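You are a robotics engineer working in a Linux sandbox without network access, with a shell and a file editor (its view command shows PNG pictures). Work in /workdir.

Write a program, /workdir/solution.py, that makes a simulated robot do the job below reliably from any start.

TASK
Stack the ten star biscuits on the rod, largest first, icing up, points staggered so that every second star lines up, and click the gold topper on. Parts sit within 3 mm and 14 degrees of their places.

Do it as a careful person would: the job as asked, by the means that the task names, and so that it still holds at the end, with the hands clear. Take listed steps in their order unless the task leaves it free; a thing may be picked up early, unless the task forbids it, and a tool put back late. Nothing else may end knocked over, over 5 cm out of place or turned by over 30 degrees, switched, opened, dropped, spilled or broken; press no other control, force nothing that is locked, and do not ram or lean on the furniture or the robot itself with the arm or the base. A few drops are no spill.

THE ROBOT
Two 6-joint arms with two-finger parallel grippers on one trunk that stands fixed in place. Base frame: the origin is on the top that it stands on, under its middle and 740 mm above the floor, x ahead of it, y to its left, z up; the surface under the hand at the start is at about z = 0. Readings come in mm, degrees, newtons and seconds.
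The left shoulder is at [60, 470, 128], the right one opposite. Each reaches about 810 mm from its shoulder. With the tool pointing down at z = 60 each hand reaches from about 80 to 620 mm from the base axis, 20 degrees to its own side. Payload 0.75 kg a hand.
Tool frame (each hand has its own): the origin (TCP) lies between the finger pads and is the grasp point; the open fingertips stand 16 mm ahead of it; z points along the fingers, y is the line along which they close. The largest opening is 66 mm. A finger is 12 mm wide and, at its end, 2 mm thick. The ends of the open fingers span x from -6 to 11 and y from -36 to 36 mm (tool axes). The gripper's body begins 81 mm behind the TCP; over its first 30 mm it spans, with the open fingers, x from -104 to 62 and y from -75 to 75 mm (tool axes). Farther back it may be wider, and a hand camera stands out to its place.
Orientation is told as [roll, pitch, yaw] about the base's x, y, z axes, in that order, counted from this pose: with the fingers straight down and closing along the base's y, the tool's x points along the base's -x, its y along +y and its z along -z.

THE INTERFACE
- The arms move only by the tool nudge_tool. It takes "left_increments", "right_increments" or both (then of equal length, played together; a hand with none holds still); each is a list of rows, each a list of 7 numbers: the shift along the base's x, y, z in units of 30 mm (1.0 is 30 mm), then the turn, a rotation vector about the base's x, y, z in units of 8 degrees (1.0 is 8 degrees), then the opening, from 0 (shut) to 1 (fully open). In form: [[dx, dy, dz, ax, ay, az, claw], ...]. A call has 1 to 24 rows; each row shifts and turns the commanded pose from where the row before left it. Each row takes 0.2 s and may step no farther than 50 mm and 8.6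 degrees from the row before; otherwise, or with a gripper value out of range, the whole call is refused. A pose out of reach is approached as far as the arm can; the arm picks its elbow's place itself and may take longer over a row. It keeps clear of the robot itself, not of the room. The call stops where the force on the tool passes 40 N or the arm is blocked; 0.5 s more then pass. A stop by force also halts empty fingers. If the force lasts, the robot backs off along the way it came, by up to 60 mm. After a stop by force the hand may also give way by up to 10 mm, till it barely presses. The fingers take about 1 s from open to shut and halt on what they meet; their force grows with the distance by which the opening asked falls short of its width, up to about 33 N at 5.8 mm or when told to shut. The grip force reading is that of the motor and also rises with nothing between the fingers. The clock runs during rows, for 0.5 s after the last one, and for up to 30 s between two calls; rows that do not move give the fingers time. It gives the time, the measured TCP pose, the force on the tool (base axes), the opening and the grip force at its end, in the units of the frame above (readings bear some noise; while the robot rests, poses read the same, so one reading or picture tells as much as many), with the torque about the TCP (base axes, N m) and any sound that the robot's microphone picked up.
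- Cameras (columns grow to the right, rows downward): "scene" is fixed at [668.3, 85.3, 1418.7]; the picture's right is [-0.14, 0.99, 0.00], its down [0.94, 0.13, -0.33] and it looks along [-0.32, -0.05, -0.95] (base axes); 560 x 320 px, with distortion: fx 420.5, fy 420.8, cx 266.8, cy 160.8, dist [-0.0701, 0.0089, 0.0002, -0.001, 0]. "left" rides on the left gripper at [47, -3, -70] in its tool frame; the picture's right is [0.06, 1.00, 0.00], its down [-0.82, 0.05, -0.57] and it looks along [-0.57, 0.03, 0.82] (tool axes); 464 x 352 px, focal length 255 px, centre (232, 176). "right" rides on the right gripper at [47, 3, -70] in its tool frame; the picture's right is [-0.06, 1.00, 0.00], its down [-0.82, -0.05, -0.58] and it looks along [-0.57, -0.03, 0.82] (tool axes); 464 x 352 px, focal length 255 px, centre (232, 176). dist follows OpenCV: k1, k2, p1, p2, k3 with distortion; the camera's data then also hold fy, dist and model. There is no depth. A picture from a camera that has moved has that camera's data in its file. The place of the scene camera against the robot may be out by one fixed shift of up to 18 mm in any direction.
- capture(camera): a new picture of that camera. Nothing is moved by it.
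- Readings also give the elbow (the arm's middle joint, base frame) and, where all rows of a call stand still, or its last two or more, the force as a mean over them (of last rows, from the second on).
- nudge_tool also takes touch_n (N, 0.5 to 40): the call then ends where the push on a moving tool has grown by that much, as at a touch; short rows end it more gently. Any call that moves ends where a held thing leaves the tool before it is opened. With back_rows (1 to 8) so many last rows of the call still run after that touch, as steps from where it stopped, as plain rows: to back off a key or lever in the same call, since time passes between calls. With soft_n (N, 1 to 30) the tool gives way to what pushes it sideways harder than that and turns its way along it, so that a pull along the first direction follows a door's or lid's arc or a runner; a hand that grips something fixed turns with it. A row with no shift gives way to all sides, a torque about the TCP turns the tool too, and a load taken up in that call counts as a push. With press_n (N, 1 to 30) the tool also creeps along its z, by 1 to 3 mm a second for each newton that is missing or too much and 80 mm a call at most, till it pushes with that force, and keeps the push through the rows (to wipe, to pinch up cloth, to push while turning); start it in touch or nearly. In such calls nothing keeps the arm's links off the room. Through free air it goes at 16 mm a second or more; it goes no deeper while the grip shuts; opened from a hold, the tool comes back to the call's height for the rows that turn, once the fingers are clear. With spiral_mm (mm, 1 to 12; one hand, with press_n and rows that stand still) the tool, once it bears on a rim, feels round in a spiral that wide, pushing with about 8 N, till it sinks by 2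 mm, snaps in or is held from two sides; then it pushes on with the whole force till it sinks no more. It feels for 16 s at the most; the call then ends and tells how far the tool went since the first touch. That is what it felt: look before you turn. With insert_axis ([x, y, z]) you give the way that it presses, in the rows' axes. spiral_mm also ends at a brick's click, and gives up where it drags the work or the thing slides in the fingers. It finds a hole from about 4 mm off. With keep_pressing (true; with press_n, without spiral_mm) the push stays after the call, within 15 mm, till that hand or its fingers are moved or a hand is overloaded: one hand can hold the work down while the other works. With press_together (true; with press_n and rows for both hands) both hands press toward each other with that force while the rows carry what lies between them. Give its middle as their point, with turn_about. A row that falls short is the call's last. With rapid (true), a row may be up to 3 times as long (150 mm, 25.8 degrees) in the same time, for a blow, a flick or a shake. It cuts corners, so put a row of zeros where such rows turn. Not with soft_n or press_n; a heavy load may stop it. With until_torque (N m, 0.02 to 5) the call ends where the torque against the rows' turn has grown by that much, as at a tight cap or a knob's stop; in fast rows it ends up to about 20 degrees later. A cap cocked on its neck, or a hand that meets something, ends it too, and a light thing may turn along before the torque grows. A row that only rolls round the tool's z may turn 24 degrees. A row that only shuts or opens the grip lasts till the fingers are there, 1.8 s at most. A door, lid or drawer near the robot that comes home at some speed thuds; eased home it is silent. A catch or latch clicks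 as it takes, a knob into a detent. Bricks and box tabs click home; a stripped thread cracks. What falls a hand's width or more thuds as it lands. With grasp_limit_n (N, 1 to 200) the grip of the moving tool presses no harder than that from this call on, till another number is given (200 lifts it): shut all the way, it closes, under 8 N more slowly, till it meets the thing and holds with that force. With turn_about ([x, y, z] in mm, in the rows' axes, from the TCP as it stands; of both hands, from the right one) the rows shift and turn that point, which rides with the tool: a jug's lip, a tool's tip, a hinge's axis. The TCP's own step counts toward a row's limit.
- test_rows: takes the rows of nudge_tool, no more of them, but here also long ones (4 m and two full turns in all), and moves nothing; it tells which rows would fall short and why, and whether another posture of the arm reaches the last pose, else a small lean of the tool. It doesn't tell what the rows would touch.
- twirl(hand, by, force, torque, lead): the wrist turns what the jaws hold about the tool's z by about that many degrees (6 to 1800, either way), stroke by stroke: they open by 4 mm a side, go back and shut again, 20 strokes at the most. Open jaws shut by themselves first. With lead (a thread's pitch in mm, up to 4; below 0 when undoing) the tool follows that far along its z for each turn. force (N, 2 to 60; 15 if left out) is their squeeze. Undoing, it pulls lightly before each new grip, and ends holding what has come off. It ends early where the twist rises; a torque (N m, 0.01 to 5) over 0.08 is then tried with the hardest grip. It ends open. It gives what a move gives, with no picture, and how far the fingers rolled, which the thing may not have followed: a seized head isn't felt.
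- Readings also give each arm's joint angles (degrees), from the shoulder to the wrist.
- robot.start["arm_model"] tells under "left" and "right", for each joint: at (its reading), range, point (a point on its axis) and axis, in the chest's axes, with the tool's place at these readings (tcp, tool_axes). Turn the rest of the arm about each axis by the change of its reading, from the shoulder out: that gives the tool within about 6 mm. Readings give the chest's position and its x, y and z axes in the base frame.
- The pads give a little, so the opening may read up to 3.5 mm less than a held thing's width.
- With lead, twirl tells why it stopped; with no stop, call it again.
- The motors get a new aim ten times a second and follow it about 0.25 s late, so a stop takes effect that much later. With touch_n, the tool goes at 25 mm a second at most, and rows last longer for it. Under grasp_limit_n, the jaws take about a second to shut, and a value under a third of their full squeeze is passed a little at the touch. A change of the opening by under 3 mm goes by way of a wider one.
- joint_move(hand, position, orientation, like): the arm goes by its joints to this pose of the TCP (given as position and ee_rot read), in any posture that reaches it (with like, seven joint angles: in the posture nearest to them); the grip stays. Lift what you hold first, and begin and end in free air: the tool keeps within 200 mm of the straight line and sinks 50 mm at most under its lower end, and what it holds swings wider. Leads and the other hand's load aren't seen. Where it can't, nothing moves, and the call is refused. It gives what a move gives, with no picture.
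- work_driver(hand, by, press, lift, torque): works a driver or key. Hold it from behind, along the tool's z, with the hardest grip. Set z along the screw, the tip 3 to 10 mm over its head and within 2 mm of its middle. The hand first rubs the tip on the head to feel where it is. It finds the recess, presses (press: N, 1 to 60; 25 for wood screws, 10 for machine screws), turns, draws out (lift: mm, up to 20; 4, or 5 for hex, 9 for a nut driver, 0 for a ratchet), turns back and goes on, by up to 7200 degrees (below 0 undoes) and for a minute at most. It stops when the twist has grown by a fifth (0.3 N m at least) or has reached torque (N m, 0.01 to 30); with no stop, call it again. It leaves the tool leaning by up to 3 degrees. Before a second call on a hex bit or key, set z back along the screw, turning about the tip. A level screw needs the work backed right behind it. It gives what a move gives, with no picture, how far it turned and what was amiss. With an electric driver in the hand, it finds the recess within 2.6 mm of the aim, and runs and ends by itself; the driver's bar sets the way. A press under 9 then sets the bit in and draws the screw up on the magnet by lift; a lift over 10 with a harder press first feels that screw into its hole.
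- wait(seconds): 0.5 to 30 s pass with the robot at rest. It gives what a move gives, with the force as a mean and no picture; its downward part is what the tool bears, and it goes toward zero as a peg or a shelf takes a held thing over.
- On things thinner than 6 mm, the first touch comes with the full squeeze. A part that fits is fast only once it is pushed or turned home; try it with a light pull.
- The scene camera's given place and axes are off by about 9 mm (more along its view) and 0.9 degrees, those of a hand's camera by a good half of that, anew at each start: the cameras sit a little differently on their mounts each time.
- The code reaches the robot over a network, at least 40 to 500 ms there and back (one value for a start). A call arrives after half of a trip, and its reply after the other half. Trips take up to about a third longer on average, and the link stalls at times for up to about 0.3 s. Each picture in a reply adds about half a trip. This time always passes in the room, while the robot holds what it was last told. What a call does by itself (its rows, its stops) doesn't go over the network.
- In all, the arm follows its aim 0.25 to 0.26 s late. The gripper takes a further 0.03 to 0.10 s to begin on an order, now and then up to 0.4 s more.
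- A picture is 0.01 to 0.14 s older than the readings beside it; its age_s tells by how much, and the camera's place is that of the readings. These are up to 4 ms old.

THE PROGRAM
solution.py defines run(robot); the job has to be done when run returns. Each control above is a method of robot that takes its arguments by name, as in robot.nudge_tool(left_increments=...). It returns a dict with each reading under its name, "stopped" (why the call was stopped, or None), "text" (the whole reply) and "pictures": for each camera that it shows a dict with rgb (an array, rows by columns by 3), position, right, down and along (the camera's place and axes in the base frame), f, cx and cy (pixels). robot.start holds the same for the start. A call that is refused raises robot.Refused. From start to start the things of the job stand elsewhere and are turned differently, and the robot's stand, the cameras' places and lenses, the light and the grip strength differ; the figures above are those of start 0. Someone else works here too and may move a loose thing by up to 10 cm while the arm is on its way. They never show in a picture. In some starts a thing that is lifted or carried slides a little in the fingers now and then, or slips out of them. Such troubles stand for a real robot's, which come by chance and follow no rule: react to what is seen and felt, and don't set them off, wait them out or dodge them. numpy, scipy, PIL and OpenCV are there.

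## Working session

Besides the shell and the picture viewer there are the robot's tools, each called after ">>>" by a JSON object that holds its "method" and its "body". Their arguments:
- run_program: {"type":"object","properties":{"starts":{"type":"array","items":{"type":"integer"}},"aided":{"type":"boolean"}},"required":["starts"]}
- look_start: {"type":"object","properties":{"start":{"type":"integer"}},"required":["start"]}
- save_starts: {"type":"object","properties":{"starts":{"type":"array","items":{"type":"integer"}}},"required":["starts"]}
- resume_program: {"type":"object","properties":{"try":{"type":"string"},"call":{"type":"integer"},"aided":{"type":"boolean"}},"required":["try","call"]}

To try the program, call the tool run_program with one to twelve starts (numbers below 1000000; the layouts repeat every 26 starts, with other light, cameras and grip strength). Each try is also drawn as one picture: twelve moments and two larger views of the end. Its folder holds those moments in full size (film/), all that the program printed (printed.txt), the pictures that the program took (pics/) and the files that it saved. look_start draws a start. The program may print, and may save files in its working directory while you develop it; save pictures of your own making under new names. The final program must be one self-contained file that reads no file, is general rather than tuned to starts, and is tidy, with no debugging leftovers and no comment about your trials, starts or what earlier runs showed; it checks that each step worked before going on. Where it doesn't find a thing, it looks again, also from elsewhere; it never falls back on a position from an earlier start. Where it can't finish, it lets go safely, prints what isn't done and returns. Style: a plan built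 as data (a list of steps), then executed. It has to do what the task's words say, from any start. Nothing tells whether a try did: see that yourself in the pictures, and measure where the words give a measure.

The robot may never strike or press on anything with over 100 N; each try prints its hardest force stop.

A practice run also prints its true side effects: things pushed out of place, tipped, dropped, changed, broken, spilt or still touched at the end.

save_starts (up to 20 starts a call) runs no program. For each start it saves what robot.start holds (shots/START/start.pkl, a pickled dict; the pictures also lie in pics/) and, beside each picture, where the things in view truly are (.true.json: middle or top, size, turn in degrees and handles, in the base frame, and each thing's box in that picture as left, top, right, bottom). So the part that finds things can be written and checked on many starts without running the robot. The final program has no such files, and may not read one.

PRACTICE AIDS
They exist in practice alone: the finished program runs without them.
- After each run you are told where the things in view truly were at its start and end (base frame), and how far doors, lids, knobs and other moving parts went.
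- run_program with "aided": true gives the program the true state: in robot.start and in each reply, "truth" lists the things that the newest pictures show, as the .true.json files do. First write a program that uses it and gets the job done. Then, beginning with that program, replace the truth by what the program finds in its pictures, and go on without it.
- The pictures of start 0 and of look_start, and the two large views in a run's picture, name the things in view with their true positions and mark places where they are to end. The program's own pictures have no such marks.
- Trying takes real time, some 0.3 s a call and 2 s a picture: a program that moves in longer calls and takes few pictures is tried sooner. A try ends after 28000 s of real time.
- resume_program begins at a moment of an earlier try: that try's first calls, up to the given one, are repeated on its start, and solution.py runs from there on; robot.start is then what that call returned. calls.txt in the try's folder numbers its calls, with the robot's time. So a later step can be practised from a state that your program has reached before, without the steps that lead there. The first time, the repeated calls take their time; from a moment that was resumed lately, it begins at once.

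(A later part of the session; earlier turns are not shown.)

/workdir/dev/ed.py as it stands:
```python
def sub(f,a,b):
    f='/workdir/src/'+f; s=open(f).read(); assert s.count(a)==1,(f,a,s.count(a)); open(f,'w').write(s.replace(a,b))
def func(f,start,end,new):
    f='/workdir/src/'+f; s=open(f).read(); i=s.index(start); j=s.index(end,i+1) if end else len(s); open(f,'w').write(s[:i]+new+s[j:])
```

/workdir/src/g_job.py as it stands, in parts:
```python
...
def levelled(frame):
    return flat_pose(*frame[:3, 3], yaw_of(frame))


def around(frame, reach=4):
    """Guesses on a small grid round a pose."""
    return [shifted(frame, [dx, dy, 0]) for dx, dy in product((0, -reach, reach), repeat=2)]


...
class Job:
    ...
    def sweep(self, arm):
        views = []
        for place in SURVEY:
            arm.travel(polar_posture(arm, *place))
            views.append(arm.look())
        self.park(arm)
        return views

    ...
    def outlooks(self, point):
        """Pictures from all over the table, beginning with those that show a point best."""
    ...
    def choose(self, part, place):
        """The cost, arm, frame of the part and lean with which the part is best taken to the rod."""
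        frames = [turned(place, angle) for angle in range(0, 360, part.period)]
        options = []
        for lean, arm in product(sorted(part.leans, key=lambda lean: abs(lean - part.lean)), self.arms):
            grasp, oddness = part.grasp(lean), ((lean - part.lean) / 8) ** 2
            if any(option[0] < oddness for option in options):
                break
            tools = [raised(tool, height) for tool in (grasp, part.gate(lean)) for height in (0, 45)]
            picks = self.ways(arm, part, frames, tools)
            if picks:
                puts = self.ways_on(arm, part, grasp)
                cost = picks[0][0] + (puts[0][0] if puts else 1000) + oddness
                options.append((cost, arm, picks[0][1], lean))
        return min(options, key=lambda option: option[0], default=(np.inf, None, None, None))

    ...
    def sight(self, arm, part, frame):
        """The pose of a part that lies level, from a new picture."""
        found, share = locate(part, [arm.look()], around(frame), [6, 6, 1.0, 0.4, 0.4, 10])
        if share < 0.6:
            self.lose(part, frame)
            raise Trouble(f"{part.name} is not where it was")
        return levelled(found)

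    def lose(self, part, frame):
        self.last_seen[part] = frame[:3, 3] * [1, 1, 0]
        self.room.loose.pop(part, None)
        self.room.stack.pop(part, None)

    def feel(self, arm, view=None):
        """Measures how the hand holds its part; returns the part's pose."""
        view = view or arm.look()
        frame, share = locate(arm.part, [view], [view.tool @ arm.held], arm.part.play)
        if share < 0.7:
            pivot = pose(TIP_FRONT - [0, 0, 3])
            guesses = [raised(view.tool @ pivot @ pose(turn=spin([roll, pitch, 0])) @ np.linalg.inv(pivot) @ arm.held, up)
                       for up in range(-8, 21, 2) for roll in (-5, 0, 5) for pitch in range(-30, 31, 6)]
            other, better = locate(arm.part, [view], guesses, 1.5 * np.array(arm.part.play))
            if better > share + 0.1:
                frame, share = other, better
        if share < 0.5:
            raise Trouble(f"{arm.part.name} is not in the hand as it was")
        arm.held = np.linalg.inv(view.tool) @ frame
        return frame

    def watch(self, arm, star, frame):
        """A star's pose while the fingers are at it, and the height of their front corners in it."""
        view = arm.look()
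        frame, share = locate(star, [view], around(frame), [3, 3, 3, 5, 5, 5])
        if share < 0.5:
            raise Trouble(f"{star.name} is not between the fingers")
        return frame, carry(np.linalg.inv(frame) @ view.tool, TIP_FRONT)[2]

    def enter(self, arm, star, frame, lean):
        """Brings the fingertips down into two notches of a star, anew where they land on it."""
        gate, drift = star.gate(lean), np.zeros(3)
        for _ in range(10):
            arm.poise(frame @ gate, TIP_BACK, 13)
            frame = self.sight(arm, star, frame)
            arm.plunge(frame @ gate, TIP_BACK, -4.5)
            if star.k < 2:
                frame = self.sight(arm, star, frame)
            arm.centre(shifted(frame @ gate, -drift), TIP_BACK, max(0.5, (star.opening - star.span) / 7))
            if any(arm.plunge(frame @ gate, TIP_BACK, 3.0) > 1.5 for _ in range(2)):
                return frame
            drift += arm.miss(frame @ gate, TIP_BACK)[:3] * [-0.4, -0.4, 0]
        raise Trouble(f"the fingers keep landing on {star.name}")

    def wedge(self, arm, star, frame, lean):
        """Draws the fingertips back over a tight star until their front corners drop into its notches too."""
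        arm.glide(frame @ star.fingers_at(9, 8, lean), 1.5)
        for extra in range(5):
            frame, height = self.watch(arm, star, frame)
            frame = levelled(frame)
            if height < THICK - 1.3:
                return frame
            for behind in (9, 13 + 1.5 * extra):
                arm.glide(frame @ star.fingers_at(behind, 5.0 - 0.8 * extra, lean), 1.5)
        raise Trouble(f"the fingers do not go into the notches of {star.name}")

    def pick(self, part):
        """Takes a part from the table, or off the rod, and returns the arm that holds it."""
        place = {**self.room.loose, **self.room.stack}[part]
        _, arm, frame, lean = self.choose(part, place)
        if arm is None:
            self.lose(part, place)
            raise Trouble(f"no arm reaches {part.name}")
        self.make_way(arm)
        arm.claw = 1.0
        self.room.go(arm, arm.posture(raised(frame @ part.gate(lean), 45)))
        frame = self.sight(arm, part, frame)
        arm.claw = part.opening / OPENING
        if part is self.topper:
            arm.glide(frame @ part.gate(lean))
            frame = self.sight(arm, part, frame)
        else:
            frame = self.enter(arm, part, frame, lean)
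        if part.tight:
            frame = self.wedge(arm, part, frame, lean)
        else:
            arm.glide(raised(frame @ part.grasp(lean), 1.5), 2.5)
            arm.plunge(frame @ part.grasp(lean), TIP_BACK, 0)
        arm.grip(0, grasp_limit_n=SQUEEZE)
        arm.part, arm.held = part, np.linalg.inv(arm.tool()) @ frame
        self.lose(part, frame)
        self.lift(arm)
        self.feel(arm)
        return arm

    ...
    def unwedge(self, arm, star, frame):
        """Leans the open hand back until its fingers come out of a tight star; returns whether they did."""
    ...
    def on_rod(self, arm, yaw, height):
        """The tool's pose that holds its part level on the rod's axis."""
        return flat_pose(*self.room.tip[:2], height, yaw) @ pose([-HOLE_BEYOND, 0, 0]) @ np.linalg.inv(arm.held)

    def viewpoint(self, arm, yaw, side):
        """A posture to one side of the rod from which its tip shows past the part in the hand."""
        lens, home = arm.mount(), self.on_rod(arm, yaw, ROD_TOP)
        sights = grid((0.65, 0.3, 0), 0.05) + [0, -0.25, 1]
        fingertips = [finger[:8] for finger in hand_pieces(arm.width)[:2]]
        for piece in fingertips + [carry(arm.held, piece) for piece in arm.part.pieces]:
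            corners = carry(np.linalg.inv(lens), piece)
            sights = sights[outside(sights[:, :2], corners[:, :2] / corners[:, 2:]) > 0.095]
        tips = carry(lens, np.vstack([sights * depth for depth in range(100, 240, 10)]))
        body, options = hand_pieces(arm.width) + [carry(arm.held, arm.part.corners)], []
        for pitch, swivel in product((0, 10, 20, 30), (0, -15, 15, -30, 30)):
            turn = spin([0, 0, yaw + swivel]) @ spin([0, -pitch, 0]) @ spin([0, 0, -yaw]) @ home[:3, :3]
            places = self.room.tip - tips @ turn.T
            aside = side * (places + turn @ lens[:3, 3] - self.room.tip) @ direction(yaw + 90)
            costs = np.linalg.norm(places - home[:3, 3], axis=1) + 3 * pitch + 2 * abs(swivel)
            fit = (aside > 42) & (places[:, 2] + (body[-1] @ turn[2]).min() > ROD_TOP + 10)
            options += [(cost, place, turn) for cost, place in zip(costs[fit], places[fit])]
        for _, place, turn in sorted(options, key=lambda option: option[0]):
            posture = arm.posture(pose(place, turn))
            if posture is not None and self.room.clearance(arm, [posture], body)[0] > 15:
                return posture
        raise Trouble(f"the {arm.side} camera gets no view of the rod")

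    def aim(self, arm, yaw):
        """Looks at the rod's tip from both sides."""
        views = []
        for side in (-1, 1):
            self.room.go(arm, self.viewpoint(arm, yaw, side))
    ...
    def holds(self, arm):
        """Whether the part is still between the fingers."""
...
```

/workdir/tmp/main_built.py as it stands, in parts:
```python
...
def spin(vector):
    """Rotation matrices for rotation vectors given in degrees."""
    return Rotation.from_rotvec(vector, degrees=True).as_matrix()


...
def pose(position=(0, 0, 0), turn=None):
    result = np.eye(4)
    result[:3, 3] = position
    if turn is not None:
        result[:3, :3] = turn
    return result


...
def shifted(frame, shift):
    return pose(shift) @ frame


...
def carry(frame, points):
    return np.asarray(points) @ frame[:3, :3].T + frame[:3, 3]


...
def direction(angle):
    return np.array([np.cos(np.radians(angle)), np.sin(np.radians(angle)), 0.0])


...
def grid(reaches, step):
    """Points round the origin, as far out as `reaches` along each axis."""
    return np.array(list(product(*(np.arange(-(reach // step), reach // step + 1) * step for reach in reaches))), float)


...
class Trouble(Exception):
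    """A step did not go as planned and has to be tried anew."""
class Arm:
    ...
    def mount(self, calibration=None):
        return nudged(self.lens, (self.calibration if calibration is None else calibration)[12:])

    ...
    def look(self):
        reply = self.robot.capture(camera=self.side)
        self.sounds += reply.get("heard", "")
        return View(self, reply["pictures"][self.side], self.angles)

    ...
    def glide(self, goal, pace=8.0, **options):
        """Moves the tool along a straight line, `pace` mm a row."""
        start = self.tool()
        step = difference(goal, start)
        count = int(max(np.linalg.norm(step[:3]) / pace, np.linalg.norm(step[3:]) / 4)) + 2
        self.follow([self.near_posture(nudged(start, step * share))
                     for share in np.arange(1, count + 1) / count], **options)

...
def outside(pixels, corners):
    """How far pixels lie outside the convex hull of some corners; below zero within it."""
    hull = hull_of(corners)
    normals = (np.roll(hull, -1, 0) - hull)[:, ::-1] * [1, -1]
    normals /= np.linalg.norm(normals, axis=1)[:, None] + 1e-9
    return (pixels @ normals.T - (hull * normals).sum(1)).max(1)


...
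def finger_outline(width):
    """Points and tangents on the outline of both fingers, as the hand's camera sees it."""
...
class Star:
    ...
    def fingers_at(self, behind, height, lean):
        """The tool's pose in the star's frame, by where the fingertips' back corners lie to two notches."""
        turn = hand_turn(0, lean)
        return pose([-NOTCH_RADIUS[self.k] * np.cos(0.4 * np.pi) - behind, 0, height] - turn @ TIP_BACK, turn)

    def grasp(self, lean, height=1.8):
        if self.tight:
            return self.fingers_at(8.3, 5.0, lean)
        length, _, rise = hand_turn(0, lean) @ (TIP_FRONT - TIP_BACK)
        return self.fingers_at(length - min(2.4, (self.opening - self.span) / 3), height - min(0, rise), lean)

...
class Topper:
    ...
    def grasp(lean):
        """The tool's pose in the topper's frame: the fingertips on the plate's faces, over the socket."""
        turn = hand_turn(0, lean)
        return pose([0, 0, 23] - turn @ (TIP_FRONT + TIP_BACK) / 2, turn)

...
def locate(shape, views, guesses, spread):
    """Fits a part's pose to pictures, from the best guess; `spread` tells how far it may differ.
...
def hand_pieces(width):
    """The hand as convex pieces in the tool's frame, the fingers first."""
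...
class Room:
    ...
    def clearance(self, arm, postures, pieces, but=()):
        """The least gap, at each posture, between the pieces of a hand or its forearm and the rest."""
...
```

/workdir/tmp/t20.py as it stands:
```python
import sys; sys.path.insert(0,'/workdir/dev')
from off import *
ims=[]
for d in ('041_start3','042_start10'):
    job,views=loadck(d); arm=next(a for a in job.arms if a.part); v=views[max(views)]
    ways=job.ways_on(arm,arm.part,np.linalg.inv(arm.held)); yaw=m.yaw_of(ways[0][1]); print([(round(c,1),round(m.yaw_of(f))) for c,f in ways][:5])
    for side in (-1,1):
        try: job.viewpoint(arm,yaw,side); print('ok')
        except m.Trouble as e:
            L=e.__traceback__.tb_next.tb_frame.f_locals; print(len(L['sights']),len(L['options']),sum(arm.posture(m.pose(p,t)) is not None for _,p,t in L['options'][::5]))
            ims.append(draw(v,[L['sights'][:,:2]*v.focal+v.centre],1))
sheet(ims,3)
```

View /workdir/tmp/a.png

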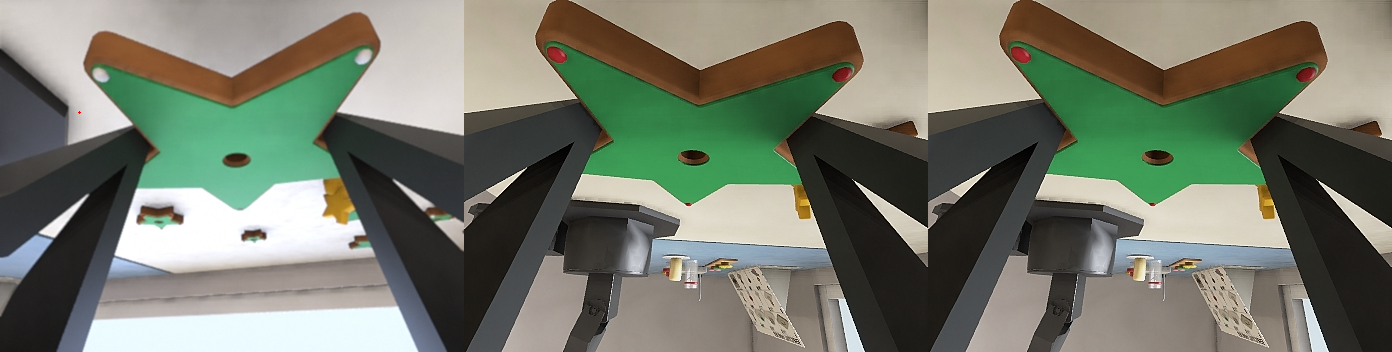

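```bash
cd /workdir
python3 - <<'E'
import sys; sys.path.insert(0,'/workdir/dev')
from ed import *
G='g_job.py'
func(G,'    def viewpoint','    def aim','''    def viewpoint(self, arm, yaw, side):
        """A posture to one side of the rod from which its tip shows past the part in the hand."""
        lens, home = arm.mount(), self.on_rod(arm, yaw, ROD_TOP)
        sights = grid((0.81, 0.31, 0), 0.04) + [0, -0.33, 1]
        margins = np.minimum(0.9 - np.abs(sights[:, 0]), 0.68 + sights[:, 1])
        fingertips = [finger_outline(arm.width)[0].reshape(2, -1, 3)[index] for index in (0, 1)]
        for piece in fingertips + [carry(arm.held, piece) for piece in arm.part.pieces]:
            corners = carry(np.linalg.inv(lens), piece)
            margins = np.minimum(margins, outside(sights[:, :2], corners[:, :2] / corners[:, 2:]))
        sights, margins, depths = sights[margins > 0.06], margins[margins > 0.06], np.arange(100, 240, 15)
        tips = carry(lens, (depths[:, None, None] * sights).reshape(-1, 3))
        risks = 8 * np.maximum(0, 16 - np.outer(depths, margins - 0.02)).ravel()
        body, options = hand_pieces(arm.width) + [carry(arm.held, arm.part.corners)], []
        for pitch, swivel in product((0, 10, 20, 30), (0, -15, 15, -30, 30)):
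            turn = spin([0, 0, yaw + swivel]) @ spin([0, -pitch, 0]) @ spin([0, 0, -yaw]) @ home[:3, :3]
            places = self.room.tip - tips @ turn.T
            aside = side * (places + turn @ lens[:3, 3] - self.room.tip) @ direction(yaw + 90)
            costs = np.linalg.norm(places - home[:3, 3], axis=1) + 4 * pitch + 3 * abs(swivel) + risks
            fit = (aside > 42) & (places[:, 2] + (body[-1] @ turn[2]).min() > ROD_TOP + 15)
            options += [(cost, place, turn) for cost, place in zip(costs[fit], places[fit])]
        for _, place, turn in sorted(options, key=lambda option: option[0]):
            posture = arm.posture(pose(place, turn))
            if posture is not None and self.room.clearance(arm, [posture], body)[0] > 15:
                return posture
        raise Trouble(f"the {arm.side} camera gets no view of the rod")

''')
func(G,'    def wedge','    def pick','''    def wedge(self, arm, star, frame, lean):
        """Draws the fingertips back over a tight star until their front corners drop into its notches too."""
        give = np.linalg.norm(frame[:2, 3] - arm.chain.shoulder[:2]) ** 2 / 4.5e5    # mm for each newton
        try:
            arm.glide(frame @ star.fingers_at(9, 8, lean), 1.5)
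            for extra in range(7):
                frame, height = self.watch(arm, star, frame)
                if height < THICK - 1.3:
                    return frame
                press = max(2.5 + 0.8 * extra, (7 + 3.5 * extra) * give)
                for behind in (9, 13 + extra):
                    arm.glide(frame @ star.fingers_at(behind, 7.5 - press, lean), 1.5)
            raise Trouble(f"the fingers do not go into the notches of {star.name}")
        except Trouble:
            self.unwedge(arm, star, frame)
            raise

''')
func(G,'    def watch','    def enter','''    def watch(self, arm, star, frame):
        """A star's pose while the fingers are at it, and the height of their front corners in it."""
        view = arm.look()
        frame, share = locate(star, [view], around(frame, 8), [3, 3, 3, 5, 5, 5])
        if share < 0.4:
            raise Trouble(f"{star.name} is not between the fingers")
        self.note(star, levelled(frame))
        return levelled(frame), carry(np.linalg.inv(frame) @ view.tool, TIP_FRONT)[2]

''')
sub(G,'''        if share < 0.6:
            self.lose(part, frame)
            raise Trouble(f"{part.name} is not where it was")
        return levelled(found)
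''','''        if share < 0.45:
            self.lose(part, frame)
            raise Trouble(f"{part.name} is not where it was")
        self.note(part, levelled(found))
        return levelled(found)

    def note(self, part, frame):
        (self.room.stack if part in self.room.stack else self.room.loose)[part] = frame
''')
sub(G,'''    return [shifted(frame, [dx, dy, 0]) for dx, dy in product((0, -reach, reach), repeat=2)]''','''    return [shifted(frame, shift) for shift in grid((reach, reach, 0), 4)]''')
sub(G,'''        if share < 0.5:
            raise Trouble(f"{arm.part.name} is not in the hand as it was")''','''        if share < 0.35:
            raise Trouble(f"{arm.part.name} is not in the hand as it was")''')
sub(G,'''                cost = picks[0][0] + (puts[0][0] if puts else 1000) + oddness
''','''                stretch = max(0, np.linalg.norm(place[:2, 3] - arm.chain.shoulder[:2]) - 400) / 50 * part.tight
                cost = picks[0][0] + (puts[0][0] if puts else 1000) + oddness + stretch ** 2
''')
sub(G,'''        views = []
        for view in self.outlooks(self.last_seen''','''        for arm in self.arms if part.tight else ():
            arm.part, arm.held = part, np.linalg.inv(part.grasp(part.lean))
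            if self.holds(arm):
                return
            arm.part = None
        views = []
        for view in self.outlooks(self.last_seen''')
E
python3 tmp/t20.py 2>&1 | grep -v Error | head -8;  (python3 dev/dry.py 0 1 2 3 4 5 6 7 8 9 10 11 12 > tmp/dry1.txt &  python3 dev/dry.py 13 14 15 16 17 18 19 20 21 22 23 24 25 > tmp/dry2.txt; wait); cat tmp/dry1.txt tmp/dry2.txt
```

```text
[(np.float64(4.0), 135), (np.float64(4.2), 120), (np.float64(4.4), 105), (np.float64(4.5), 150), (np.float64(4.8), 165)]
ok
ok
[(np.float64(1.1), -34), (np.float64(1.2), -106)]
ok
ok
Traceback (most recent call last):
  File "/workdir/tmp/t20.py", line 12, in <module>
0 r27(cost 5)(5s) r30(5s) l30(7s) r24 l24(4s) r18 r24(6s) r18(5s) l24 r24 l24(9s)
1 r27(cost 4) r30(6s) l30 r30 l24 r24 l24 l30(5s) l18 l18 l24(6s)
2 r27(cost 4)(5s) l30(9s) l30 l24 l30(10s) r18 l18 r18 r24 l18 l12
3 r27(cost 4)(5s) l30 l24 r30 l24 r18 l24(4s) r18 l24 r18 r12
4 r27(cost 4)(6s) r30(4s) l24 r30 l24(gap 2) r18 l24 r18(5s) l24 l24 r12
5 r27(gap 5)(cost 5)(5s) r30(6s) l30(9s) r24 l24(6s) r24 l24 r18 l18 r24 r12
6 r27(gap -4)(5s) l30 l30 l30 l30(7s) r18 r24(4s) r24(10s) l18 r24(gap 8)(6s) l12
7 r27(4s) l24 l30 r30 l18 l24(5s) l24(5s) r24 l18 r30 l0
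8 r27(cost 4)(5s) r30(5s) l30 r24 l30(5s) r24 r24(5s) r18 l30 r24 r12
9 r27(gap 4) l30 l24 r24 l24(6s) l24 l24(5s) r18 r24 l30 l12
10 r27(cost 4) r30(7s) l30 r24 l12 r30(5s) r18 r18(4s) l24 r18 r12
11 r27(5s) l30 l24 r30 l24 r18 l24 l24(8s) l18 r24 l12
12 r27(gap -5)(cost 5)(6s) r30(9s) l30(8s) r24 l30(5s) r18 l24 l18(5s) l24 r24 l12
13 r27(cost 5) r30(6s) l30 r24 r30 r18 r24(4s) r18(5s) l18 r24 l24
14 r27(cost 4) r30(5s) l30 l30 l30(8s) r18 l24 r24 l18 l36 l12
15 r27 l30(6s) l24 r30 l30(gap 7) r18 l24 r18 l24 l24 l12
16 r27(cost 4)(5s) r30(7s) l30 r24 l30 r18 l24 r18 r24 r24 l12
17 r27(cost 4)(5s) l30(8s) l30 r24 r24 r18(5s) l30 r18 r24(5s) r24(4s) l24(11s)
18 r27(cost 4) r30(6s) l30 r24 l36(gap 5) r12 l24(5s) r18 l18 r18 l24(6s)
19 r27(6s) l30 l30 l30(5s) l12 l24(4s) l24(5s) r18(gap 6) l18 r18 l12
20 r27(cost 5) r30(5s) l30 r24 l24 r18 r30(4s) r24 l24 l24 r12
21 star 9 unknown
22 r27(gap -4)(cost 4)(5s) r30(9s) l24(5s) r24(4s) l24(12s) r18 l24(4s) r24 r30(13s) r18 l12
23 r27(cost 5) r30(4s) l36 r24 l30 r18 r24(5s) r18(4s) l24 r18 l24
24 r27(cost 4)(5s) r30(5s) l30 r24 l30 l24 r24 l24 l18(6s) r24 l12
25 r27(gap 2)(5s) l30 l24(7s) l30(8s) l18(gap 0)(21s) l24(7s) l18(5s) r18 r24 r24(4s) l12
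```

```bash
cd /workdir && wc -l src/*.py dev/*.py && cat solution.py && cat src/a_geometry.py src/b_arm.py
```

```text
   197 src/a_geometry.py
   175 src/b_arm.py
   217 src/c_vision.py
    86 src/d_calibration.py
   232 src/e_parts.py
    97 src/f_room.py
   621 src/g_job.py
    32 dev/ba.py
    75 dev/drive.py
    36 dev/dry.py
     4 dev/ed.py
    24 dev/ex.py
    21 dev/joints.py
    28 dev/kin.py
    11 dev/layouts.py
    15 dev/mont.py
    12 dev/mont2.py
    38 dev/off.py
    16 dev/probes.py
     8 dev/sheet.py
     7 dev/show.py
    14 dev/util.py
    47 dev/wedge.py
    22 dev/wrap.py
  2035 total
import sys; sys.path.insert(0,'/workdir/dev'); import drive
def run(robot): drive.drive(robot,patch=lambda m:setattr(m,'TRIES',4))
"""Stack ten star biscuits on a rod, largest first and staggered, and click the topper on.

Lengths are in mm, angles in degrees and poses are 4x4 matrices in the base frame.
"""
from dataclasses import dataclass
from itertools import product

import cv2
import numpy as np
from scipy import ndimage
from scipy.cluster.hierarchy import fcluster, linkage
from scipy.spatial import ConvexHull
from scipy.spatial.transform import Rotation

# The parts.  A star's frame sits under its hole, with x toward one of its points.
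STARS = 10
THICK = 12.0
TIP_RADIUS = 61.0 - 4.4 * np.arange(STARS)
NOTCH_RADIUS = 31.8 - 2.31 * np.arange(STARS)
ICING_NOTCH = 30.14 - 2.31 * np.arange(STARS)
ICING_HOLE, ICING_THICK = 5.55, 0.35
FLANK = np.radians(24.5)
BASE_RADIUS, BASE_TOP = 70.0, 22.0
ROD_RADIUS, ROD_TOP = 4.0, 153.0

# The hand, in its tool frame.
OPENING = 66.0
HAND_DOWN = np.diag([-1.0, 1.0, -1.0])
TIP_FRONT = np.array([-1.3, 0.0, 17.2])    # the corners of a fingertip
TIP_BACK = np.array([8.7, 0.0, 17.2])
JOINTS = [0, 1, 3, 4, 5, 6]


# ---------------------------------------------------------------- geometry

def spin(vector):
    """Rotation matrices for rotation vectors given in degrees."""
    return Rotation.from_rotvec(vector, degrees=True).as_matrix()


def spin_of(matrix):
    return Rotation.from_matrix(matrix).as_rotvec(degrees=True)


def pose(position=(0, 0, 0), turn=None):
    result = np.eye(4)
    result[:3, 3] = position
    if turn is not None:
        result[:3, :3] = turn
    return result


def flat_pose(x, y, z, yaw):
    return pose((x, y, z), spin([0, 0, yaw]))


def shifted(frame, shift):
    return pose(shift) @ frame


def nudged(frame, change):
    """The frame shifted by change[:3] and turned about its origin by change[3:]."""
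    return pose(frame[:3, 3] + change[:3], spin(change[3:]) @ frame[:3, :3])


def difference(goal, frame):
    return np.r_[goal[:3, 3] - frame[:3, 3], spin_of(goal[:3, :3] @ frame[:3, :3].T)]


def carry(frame, points):
    return np.asarray(points) @ frame[:3, :3].T + frame[:3, 3]


def hand_turn(heading, lean):
    """Fingers down, then leant toward the heading, which is also the way the camera looks."""
    return spin([0, 0, heading]) @ spin([0, -lean, 0]) @ HAND_DOWN


def direction(angle):
    return np.array([np.cos(np.radians(angle)), np.sin(np.radians(angle)), 0.0])


def bearing(vector):
    return np.degrees(np.arctan2(vector[1], vector[0]))


def wrap(angle, period=360.0):
    return (angle + period / 2) % period - period / 2


def tilt_of(frame):
    return np.degrees(np.arccos(np.clip(frame[2, 2], -1, 1)))


def grid(reaches, step):
    """Points round the origin, as far out as `reaches` along each axis."""
    return np.array(list(product(*(np.arange(-(reach // step), reach // step + 1) * step for reach in reaches))), float)


def solve(residuals, start, scales=(3.0, 1.0), rounds=5):
    """Gauss-Newton fit.  `residuals` gives (data, priors); outliers in the data count less."""
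    x = np.array(start, float)
    for scale in scales:
        for _ in range(rounds):
            data, priors = residuals(x)
            values = np.r_[data, priors]
            slopes = np.array([np.concatenate(residuals(x + step)) - values
                               for step in np.eye(len(x)) * 1e-4]).T / 1e-4
            weights = np.r_[1 / (1 + (data / scale) ** 2), np.ones(len(priors))]
            normal = slopes.T @ (slopes * weights[:, None]) + 1e-6 * np.eye(len(x))
            change = np.linalg.solve(normal, slopes.T @ (weights * values))
            x -= change
            if np.abs(change).max() < 3e-3:
                break
    return x


class Chain:
    """One arm's six joints as the motors see them."""

    def __init__(self, model, chest):
        self.zero = np.array(model["at"])[JOINTS]
        self.limits = np.array(model["range"])[JOINTS]
        self.points = np.array(model["point"])[JOINTS] + chest
        axes = np.array(model["axis"])[JOINTS]
        self.axes = axes / np.linalg.norm(axes, axis=1)[:, None]
        self.cross = np.array([np.cross(np.eye(3), axis) for axis in self.axes])
        self.tool = pose(np.array(model["tcp"]) + chest,
                         Rotation.from_matrix(np.array(model["tool_axes"]).T).as_matrix())
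        self.shoulder = self.points[1]
        self.upper = np.linalg.norm(self.points[2] - self.points[1])
        self.fore = np.linalg.norm(self.points[4] - self.points[2])
        self.wrist = carry(np.linalg.inv(self.tool), self.points[4])
        self.sense = np.sign(self.axes[0, 2])

    def links(self, angles):
        """How each link has moved from the model's posture; angles may be a stack of postures."""
        change = np.radians(np.asarray(angles) - self.zero)[..., None, None]
        turns = np.eye(3) + np.sin(change) * self.cross + (1 - np.cos(change)) * (self.cross @ self.cross)
        moves = np.zeros(turns.shape[:-2] + (4, 4))
        moves[..., :3, :3] = turns
        moves[..., :3, 3] = self.points - (turns @ self.points[..., None])[..., 0]
        moves[..., 3, 3] = 1
        for joint in range(1, 6):
            moves[..., joint, :, :] = moves[..., joint - 1, :, :] @ moves[..., joint, :, :]
        return moves

    def forward(self, angles):
        return self.links(angles)[..., 5, :, :] @ self.tool

    def pivots(self, angles):
        """Each joint's axis and a point on it, and the tool's pose."""
        moves = self.links(angles)
        axes = (moves[..., :3, :3] @ self.axes[..., None])[..., 0]
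        points = (moves[..., :3, :3] @ self.points[..., None])[..., 0] + moves[..., :3, 3]
        return axes, points, moves[..., 5, :, :] @ self.tool

    def jacobian(self, angles):
        axes, points, tool = self.pivots(angles)
        return np.vstack([np.radians(np.cross(axes, tool[:3, 3] - points)).T, axes.T])

    def load(self, angles):
        """The horizontal levers, in metres, by which the hand's weight bends each joint."""
        axes, points, tool = self.pivots(angles)
        middle = (tool @ np.array([-15.0, 0.0, -100.0, 1.0]))[..., None, :3]
        return (np.cross(middle - points, [0, 0, -1e-3]) * axes).sum(-1)

    def refine(self, goal, angles):
        for _ in range(8):
            change = np.linalg.lstsq(self.jacobian(angles), difference(goal, self.forward(angles)), rcond=1e-4)[0]
            angles = angles + change * min(1.0, 15 / (np.abs(change).max() + 1e-9))
            if np.abs(change).max() < 1e-3:
                break
        return angles

    def bends(self, wrist):
        """Azimuth, the upper arm's elevation and the elbow's bend that put the wrist there."""
        reach = wrist - self.shoulder
        span = np.linalg.norm(reach)
        elbow = np.arccos((span ** 2 - self.upper ** 2 - self.fore ** 2) / (2 * self.upper * self.fore))
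        rise = np.arcsin(reach[2] / span) + np.arcsin(self.fore * np.sin(elbow) / span)
        return np.array([self.sense * bearing(reach), -np.degrees(rise), np.degrees(elbow)])

    def inverse(self, goal):
        """The elbow-up posture for a tool pose, or None where there is none with room to spare."""
        wrist = carry(goal, self.wrist)
        span = np.linalg.norm(wrist - self.shoulder)
        if not 130 < span < self.upper + self.fore - 8:
            return None
        angles = np.r_[self.zero[:3] + wrap(self.bends(wrist) - self.bends(self.points[4])), 0, 0, 0]
        axes, _, tool = self.pivots(angles)
        basis = np.array([axes[3], axes[4], np.cross(axes[3], axes[4])])
        rest = Rotation.from_matrix(basis @ goal[:3, :3] @ tool[:3, :3].T @ basis.T)
        angles[3:] = rest.as_euler("XYX", degrees=True) * [1, 1, np.sign(axes[5] @ axes[3])]
        angles = self.refine(goal, angles)
        inside = (angles > self.limits[:, 0] + 6) & (angles < self.limits[:, 1] - 6)
        return angles if inside.all() and angles[4] > 10 and abs(angles[3]) < 100 else None


# ---------------------------------------------------------------- the arms

class Trouble(Exception):
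    """A step did not go as planned and has to be tried anew."""


class Arm:
    """Moves one arm in true coordinates, allowing for its joints' offsets and friction."""

    SLACK = np.array([0.13, 0.6, 0.4, 0.1, 0.2, 0.17])    # half of each unloaded joint's dead band
    SPREAD = np.repeat([0.6, 3.0, 1.0, 5.0, 7.0, 0.35], 3)    # of the calibration's values

    def __init__(self, robot, side):
        self.robot, self.side = robot, side
        start = robot.start
        self.chain = Chain(start["arm_model"][side], np.array(start["chest position"]))
        self.lens = camera_pose(start["pictures"][side])
        self.lens = np.linalg.inv(self.chain.tool) @ self.lens
        self.calibration = np.zeros(18)    # joint offsets and flex, the arm's shift, the camera's shift and turn
        self.lag = np.zeros(6)             # where the command lies in each joint's dead band
        self.claw = 1.0
        self.part = self.held = None       # what the hand holds, and its pose in the tool's frame
        self.sounds = ""
        self.read(start)

    def read(self, reply):
        """Takes the joint angles from a reply, sharpened by its finer tool position."""
        side = self.side
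        angles = np.array(reply[side + "_joint angles"])[JOINTS]
        turn = Rotation.from_euler("xyz", reply[side + "_ee_rot"], degrees=True).as_matrix() @ HAND_DOWN
        error = difference(pose(reply[side + "_position"], turn), self.chain.forward(angles))
        weights = np.r_[[8.0] * 3, [20.0] * 3]
        slopes = np.vstack([self.chain.jacobian(angles) * weights[:, None], 20 * np.eye(6)])
        self.angles = angles + np.linalg.lstsq(slopes, np.r_[error * weights, np.zeros(6)], rcond=None)[0]
        self.width = reply[side + "_gripper_width"]
        self.force = np.array(reply[side + "_wrist_force"])
        self.sounds += reply.get("heard", "")
        self.reply = reply

    def bend(self, angles, calibration=None):
        """How far the joints truly are from their readings."""
        values = self.calibration if calibration is None else calibration
        return values[:6] + self.chain.load(angles) * [0, values[6], values[7], values[8], values[8], 0]

    def tool(self, angles=None, calibration=None):
        angles = self.angles if angles is None else angles
        values = self.calibration if calibration is None else calibration
        return shifted(self.chain.forward(angles + self.bend(angles, values)), values[9:12])

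    def mount(self, calibration=None):
        return nudged(self.lens, (self.calibration if calibration is None else calibration)[12:])

    def posture(self, goal):
        """The readings at which the tool truly has this pose, or None."""
        angles = self.chain.inverse(shifted(goal, -self.calibration[9:12]))
        return None if angles is None else angles - self.bend(angles - self.bend(angles))

    def near_posture(self, goal):
        angles = self.chain.refine(shifted(goal, -self.calibration[9:12]), self.angles + self.bend(self.angles))
        return angles - self.bend(angles - self.bend(angles))

    def look(self):
        reply = self.robot.capture(camera=self.side)
        self.sounds += reply.get("heard", "")
        return View(self, reply["pictures"][self.side], self.angles)

    def send(self, rows, **options):
        """Plays rows and returns why they were stopped, or None."""
        for first in range(0, len(rows), 24):
            self.read(self.robot.nudge_tool(**{self.side + "_increments": rows[first:first + 24]}, **options))
            if self.reply["stopped"]:
                return self.reply["stopped"]
        return None

    def follow(self, postures, **options):
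        """Runs through joint postures, one a row, leading each joint by its dead band."""
        before, lag = self.angles, self.lag
        aims = [before + lag]
        slack = self.SLACK + [0, 1.4, 0, 0, 0, 0] * np.abs(self.chain.load(postures[-1]))
        for earlier, angles in zip([before] + postures[:-1], postures):
            step = angles - earlier
            lead = np.sign(step) * np.clip(np.sign(step) * lag, slack, slack + 0.45)
            share = np.minimum(1, np.abs(step) / 0.02)
            lag = share * lead + (1 - share) * 0.7 * lag
            aims.append(angles + lag)
        frames = self.chain.forward(np.array(aims))
        rows = []
        for earlier, frame in zip(frames, frames[1:]):
            step = difference(frame, earlier)
            parts = int(max(np.linalg.norm(step[:3]) / 48, np.linalg.norm(step[3:]) / 8.4)) + 1
            rows += [[*(step[:3] / 30 / parts), *(step[3:] / 8 / parts), self.claw]] * parts
        stopped = self.send(rows, **options)
        if stopped:
            self.lag = np.zeros(6)
            raise Trouble(f"the {self.side} arm was stopped: {stopped}")
        left = aims[-1] - self.angles
        edge = np.clip(left, -slack, slack)
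        moved = np.abs(self.angles - before)
        self.lag = np.where(moved > 0.1, left - np.clip(left - edge, -0.3, 0.3), left)
        self.lag = np.where(moved > 3, np.clip(lag, -slack, slack), self.lag)

    def travel(self, *postures):
        """Goes through postures along straight lines in joint space, easing in and out."""
        corners = np.array([self.angles, *postures])
        lengths = []
        for earlier, later in zip(corners, corners[1:]):
            frames = self.chain.forward(np.linspace(earlier, later, 6))
            steps = np.array([difference(b, a) for a, b in zip(frames, frames[1:])])
            lengths.append(max(np.linalg.norm(steps[:, :3], axis=1).sum() / 36,
                               np.linalg.norm(steps[:, 3:], axis=1).sum() / 7.5, 1e-3))
        path = []
        for earlier, later, length in zip(corners, corners[1:], lengths):
            count = int(length) + 3
            pace = np.minimum(1, np.minimum(np.arange(count) + 1, count - np.arange(count)) / 2.5)
            path += [earlier + (later - earlier) * share for share in np.cumsum(pace) / pace.sum()]
        self.follow(path)

    def glide(self, goal, pace=8.0, **options):
        """Moves the tool along a straight line, `pace` mm a row."""
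        start = self.tool()
        step = difference(goal, start)
        count = int(max(np.linalg.norm(step[:3]) / pace, np.linalg.norm(step[3:]) / 4)) + 2
        self.follow([self.near_posture(nudged(start, step * share))
                     for share in np.arange(1, count + 1) / count], **options)

    def miss(self, goal, point):
        """The shift and turn that would bring a point of the tool to where the goal puts it."""
        tool = self.tool()
        return np.r_[carry(goal, point) - carry(tool, point), difference(goal, tool)[3:]]

    def slopes(self, point):
        """How a point of the tool shifts and turns for each degree of each joint."""
        slopes = self.chain.jacobian(self.angles)
        slopes[:3] += np.radians(np.cross(slopes[3:].T, self.tool()[:3, :3] @ point)).T
        return slopes

    def fall(self, point):
        """The way a point of the tool goes for each mm that the shoulder alone lowers it."""
        way = self.slopes(point)[:3, 1]
        return way / -way[2]

    def plunge(self, goal, point, depth):
        """Lowers a point by the shoulder alone, the steadiest move; returns how far below its goal it gets."""
        drop = depth - self.miss(goal, point)[2]
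        if drop > 0.3:
            change = np.array([0, drop / -self.slopes(point)[2, 1], 0, 0, 0, 0])
            self.follow([self.angles + change * share for share in np.linspace(0, 1, 3 + int(drop / 2))[1:]])
        return self.miss(goal, point)[2]

    def centre(self, goal, point, within, tries=12):
        """Corrects with the waist and wrist until a plunge would take a point through its goal."""
        for attempt in range(tries):
            error = self.miss(goal, point)
            error[:3] += self.fall(point) * error[2]
            if np.hypot(*error[:2]) < within * (1 + attempt / tries):
                return
            slopes = self.slopes(point)
            slopes[:3] += np.outer(self.fall(point), slopes[2])
            weights = np.array([3, 3, 0, 0.5, 0.5, 0.5])
            effort = np.diag([2.0, 1e3, 1e3, 1.0, 1.0, 1.5])
            change = np.linalg.lstsq(np.vstack([slopes * weights[:, None], effort]),
                                     np.r_[error * weights, np.zeros(6)], rcond=None)[0]
            change[np.abs(change) < 0.035] = 0
            self.follow([self.angles + change * share for share in (0.5, 1.0, 1.0)])

    def poise(self, goal, point, gap):
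        """Glides to where a point of the tool is a plunge of `gap` above its goal."""
        self.glide(shifted(goal, self.fall(point) * -gap))

    def grip(self, width, **options):
        """Sets the fingers' opening; 0 squeezes."""
        self.claw = float(np.clip(width / OPENING, 0, 1))
        self.send([[0, 0, 0, 0, 0, 0, self.claw]] * 2, **options)
```

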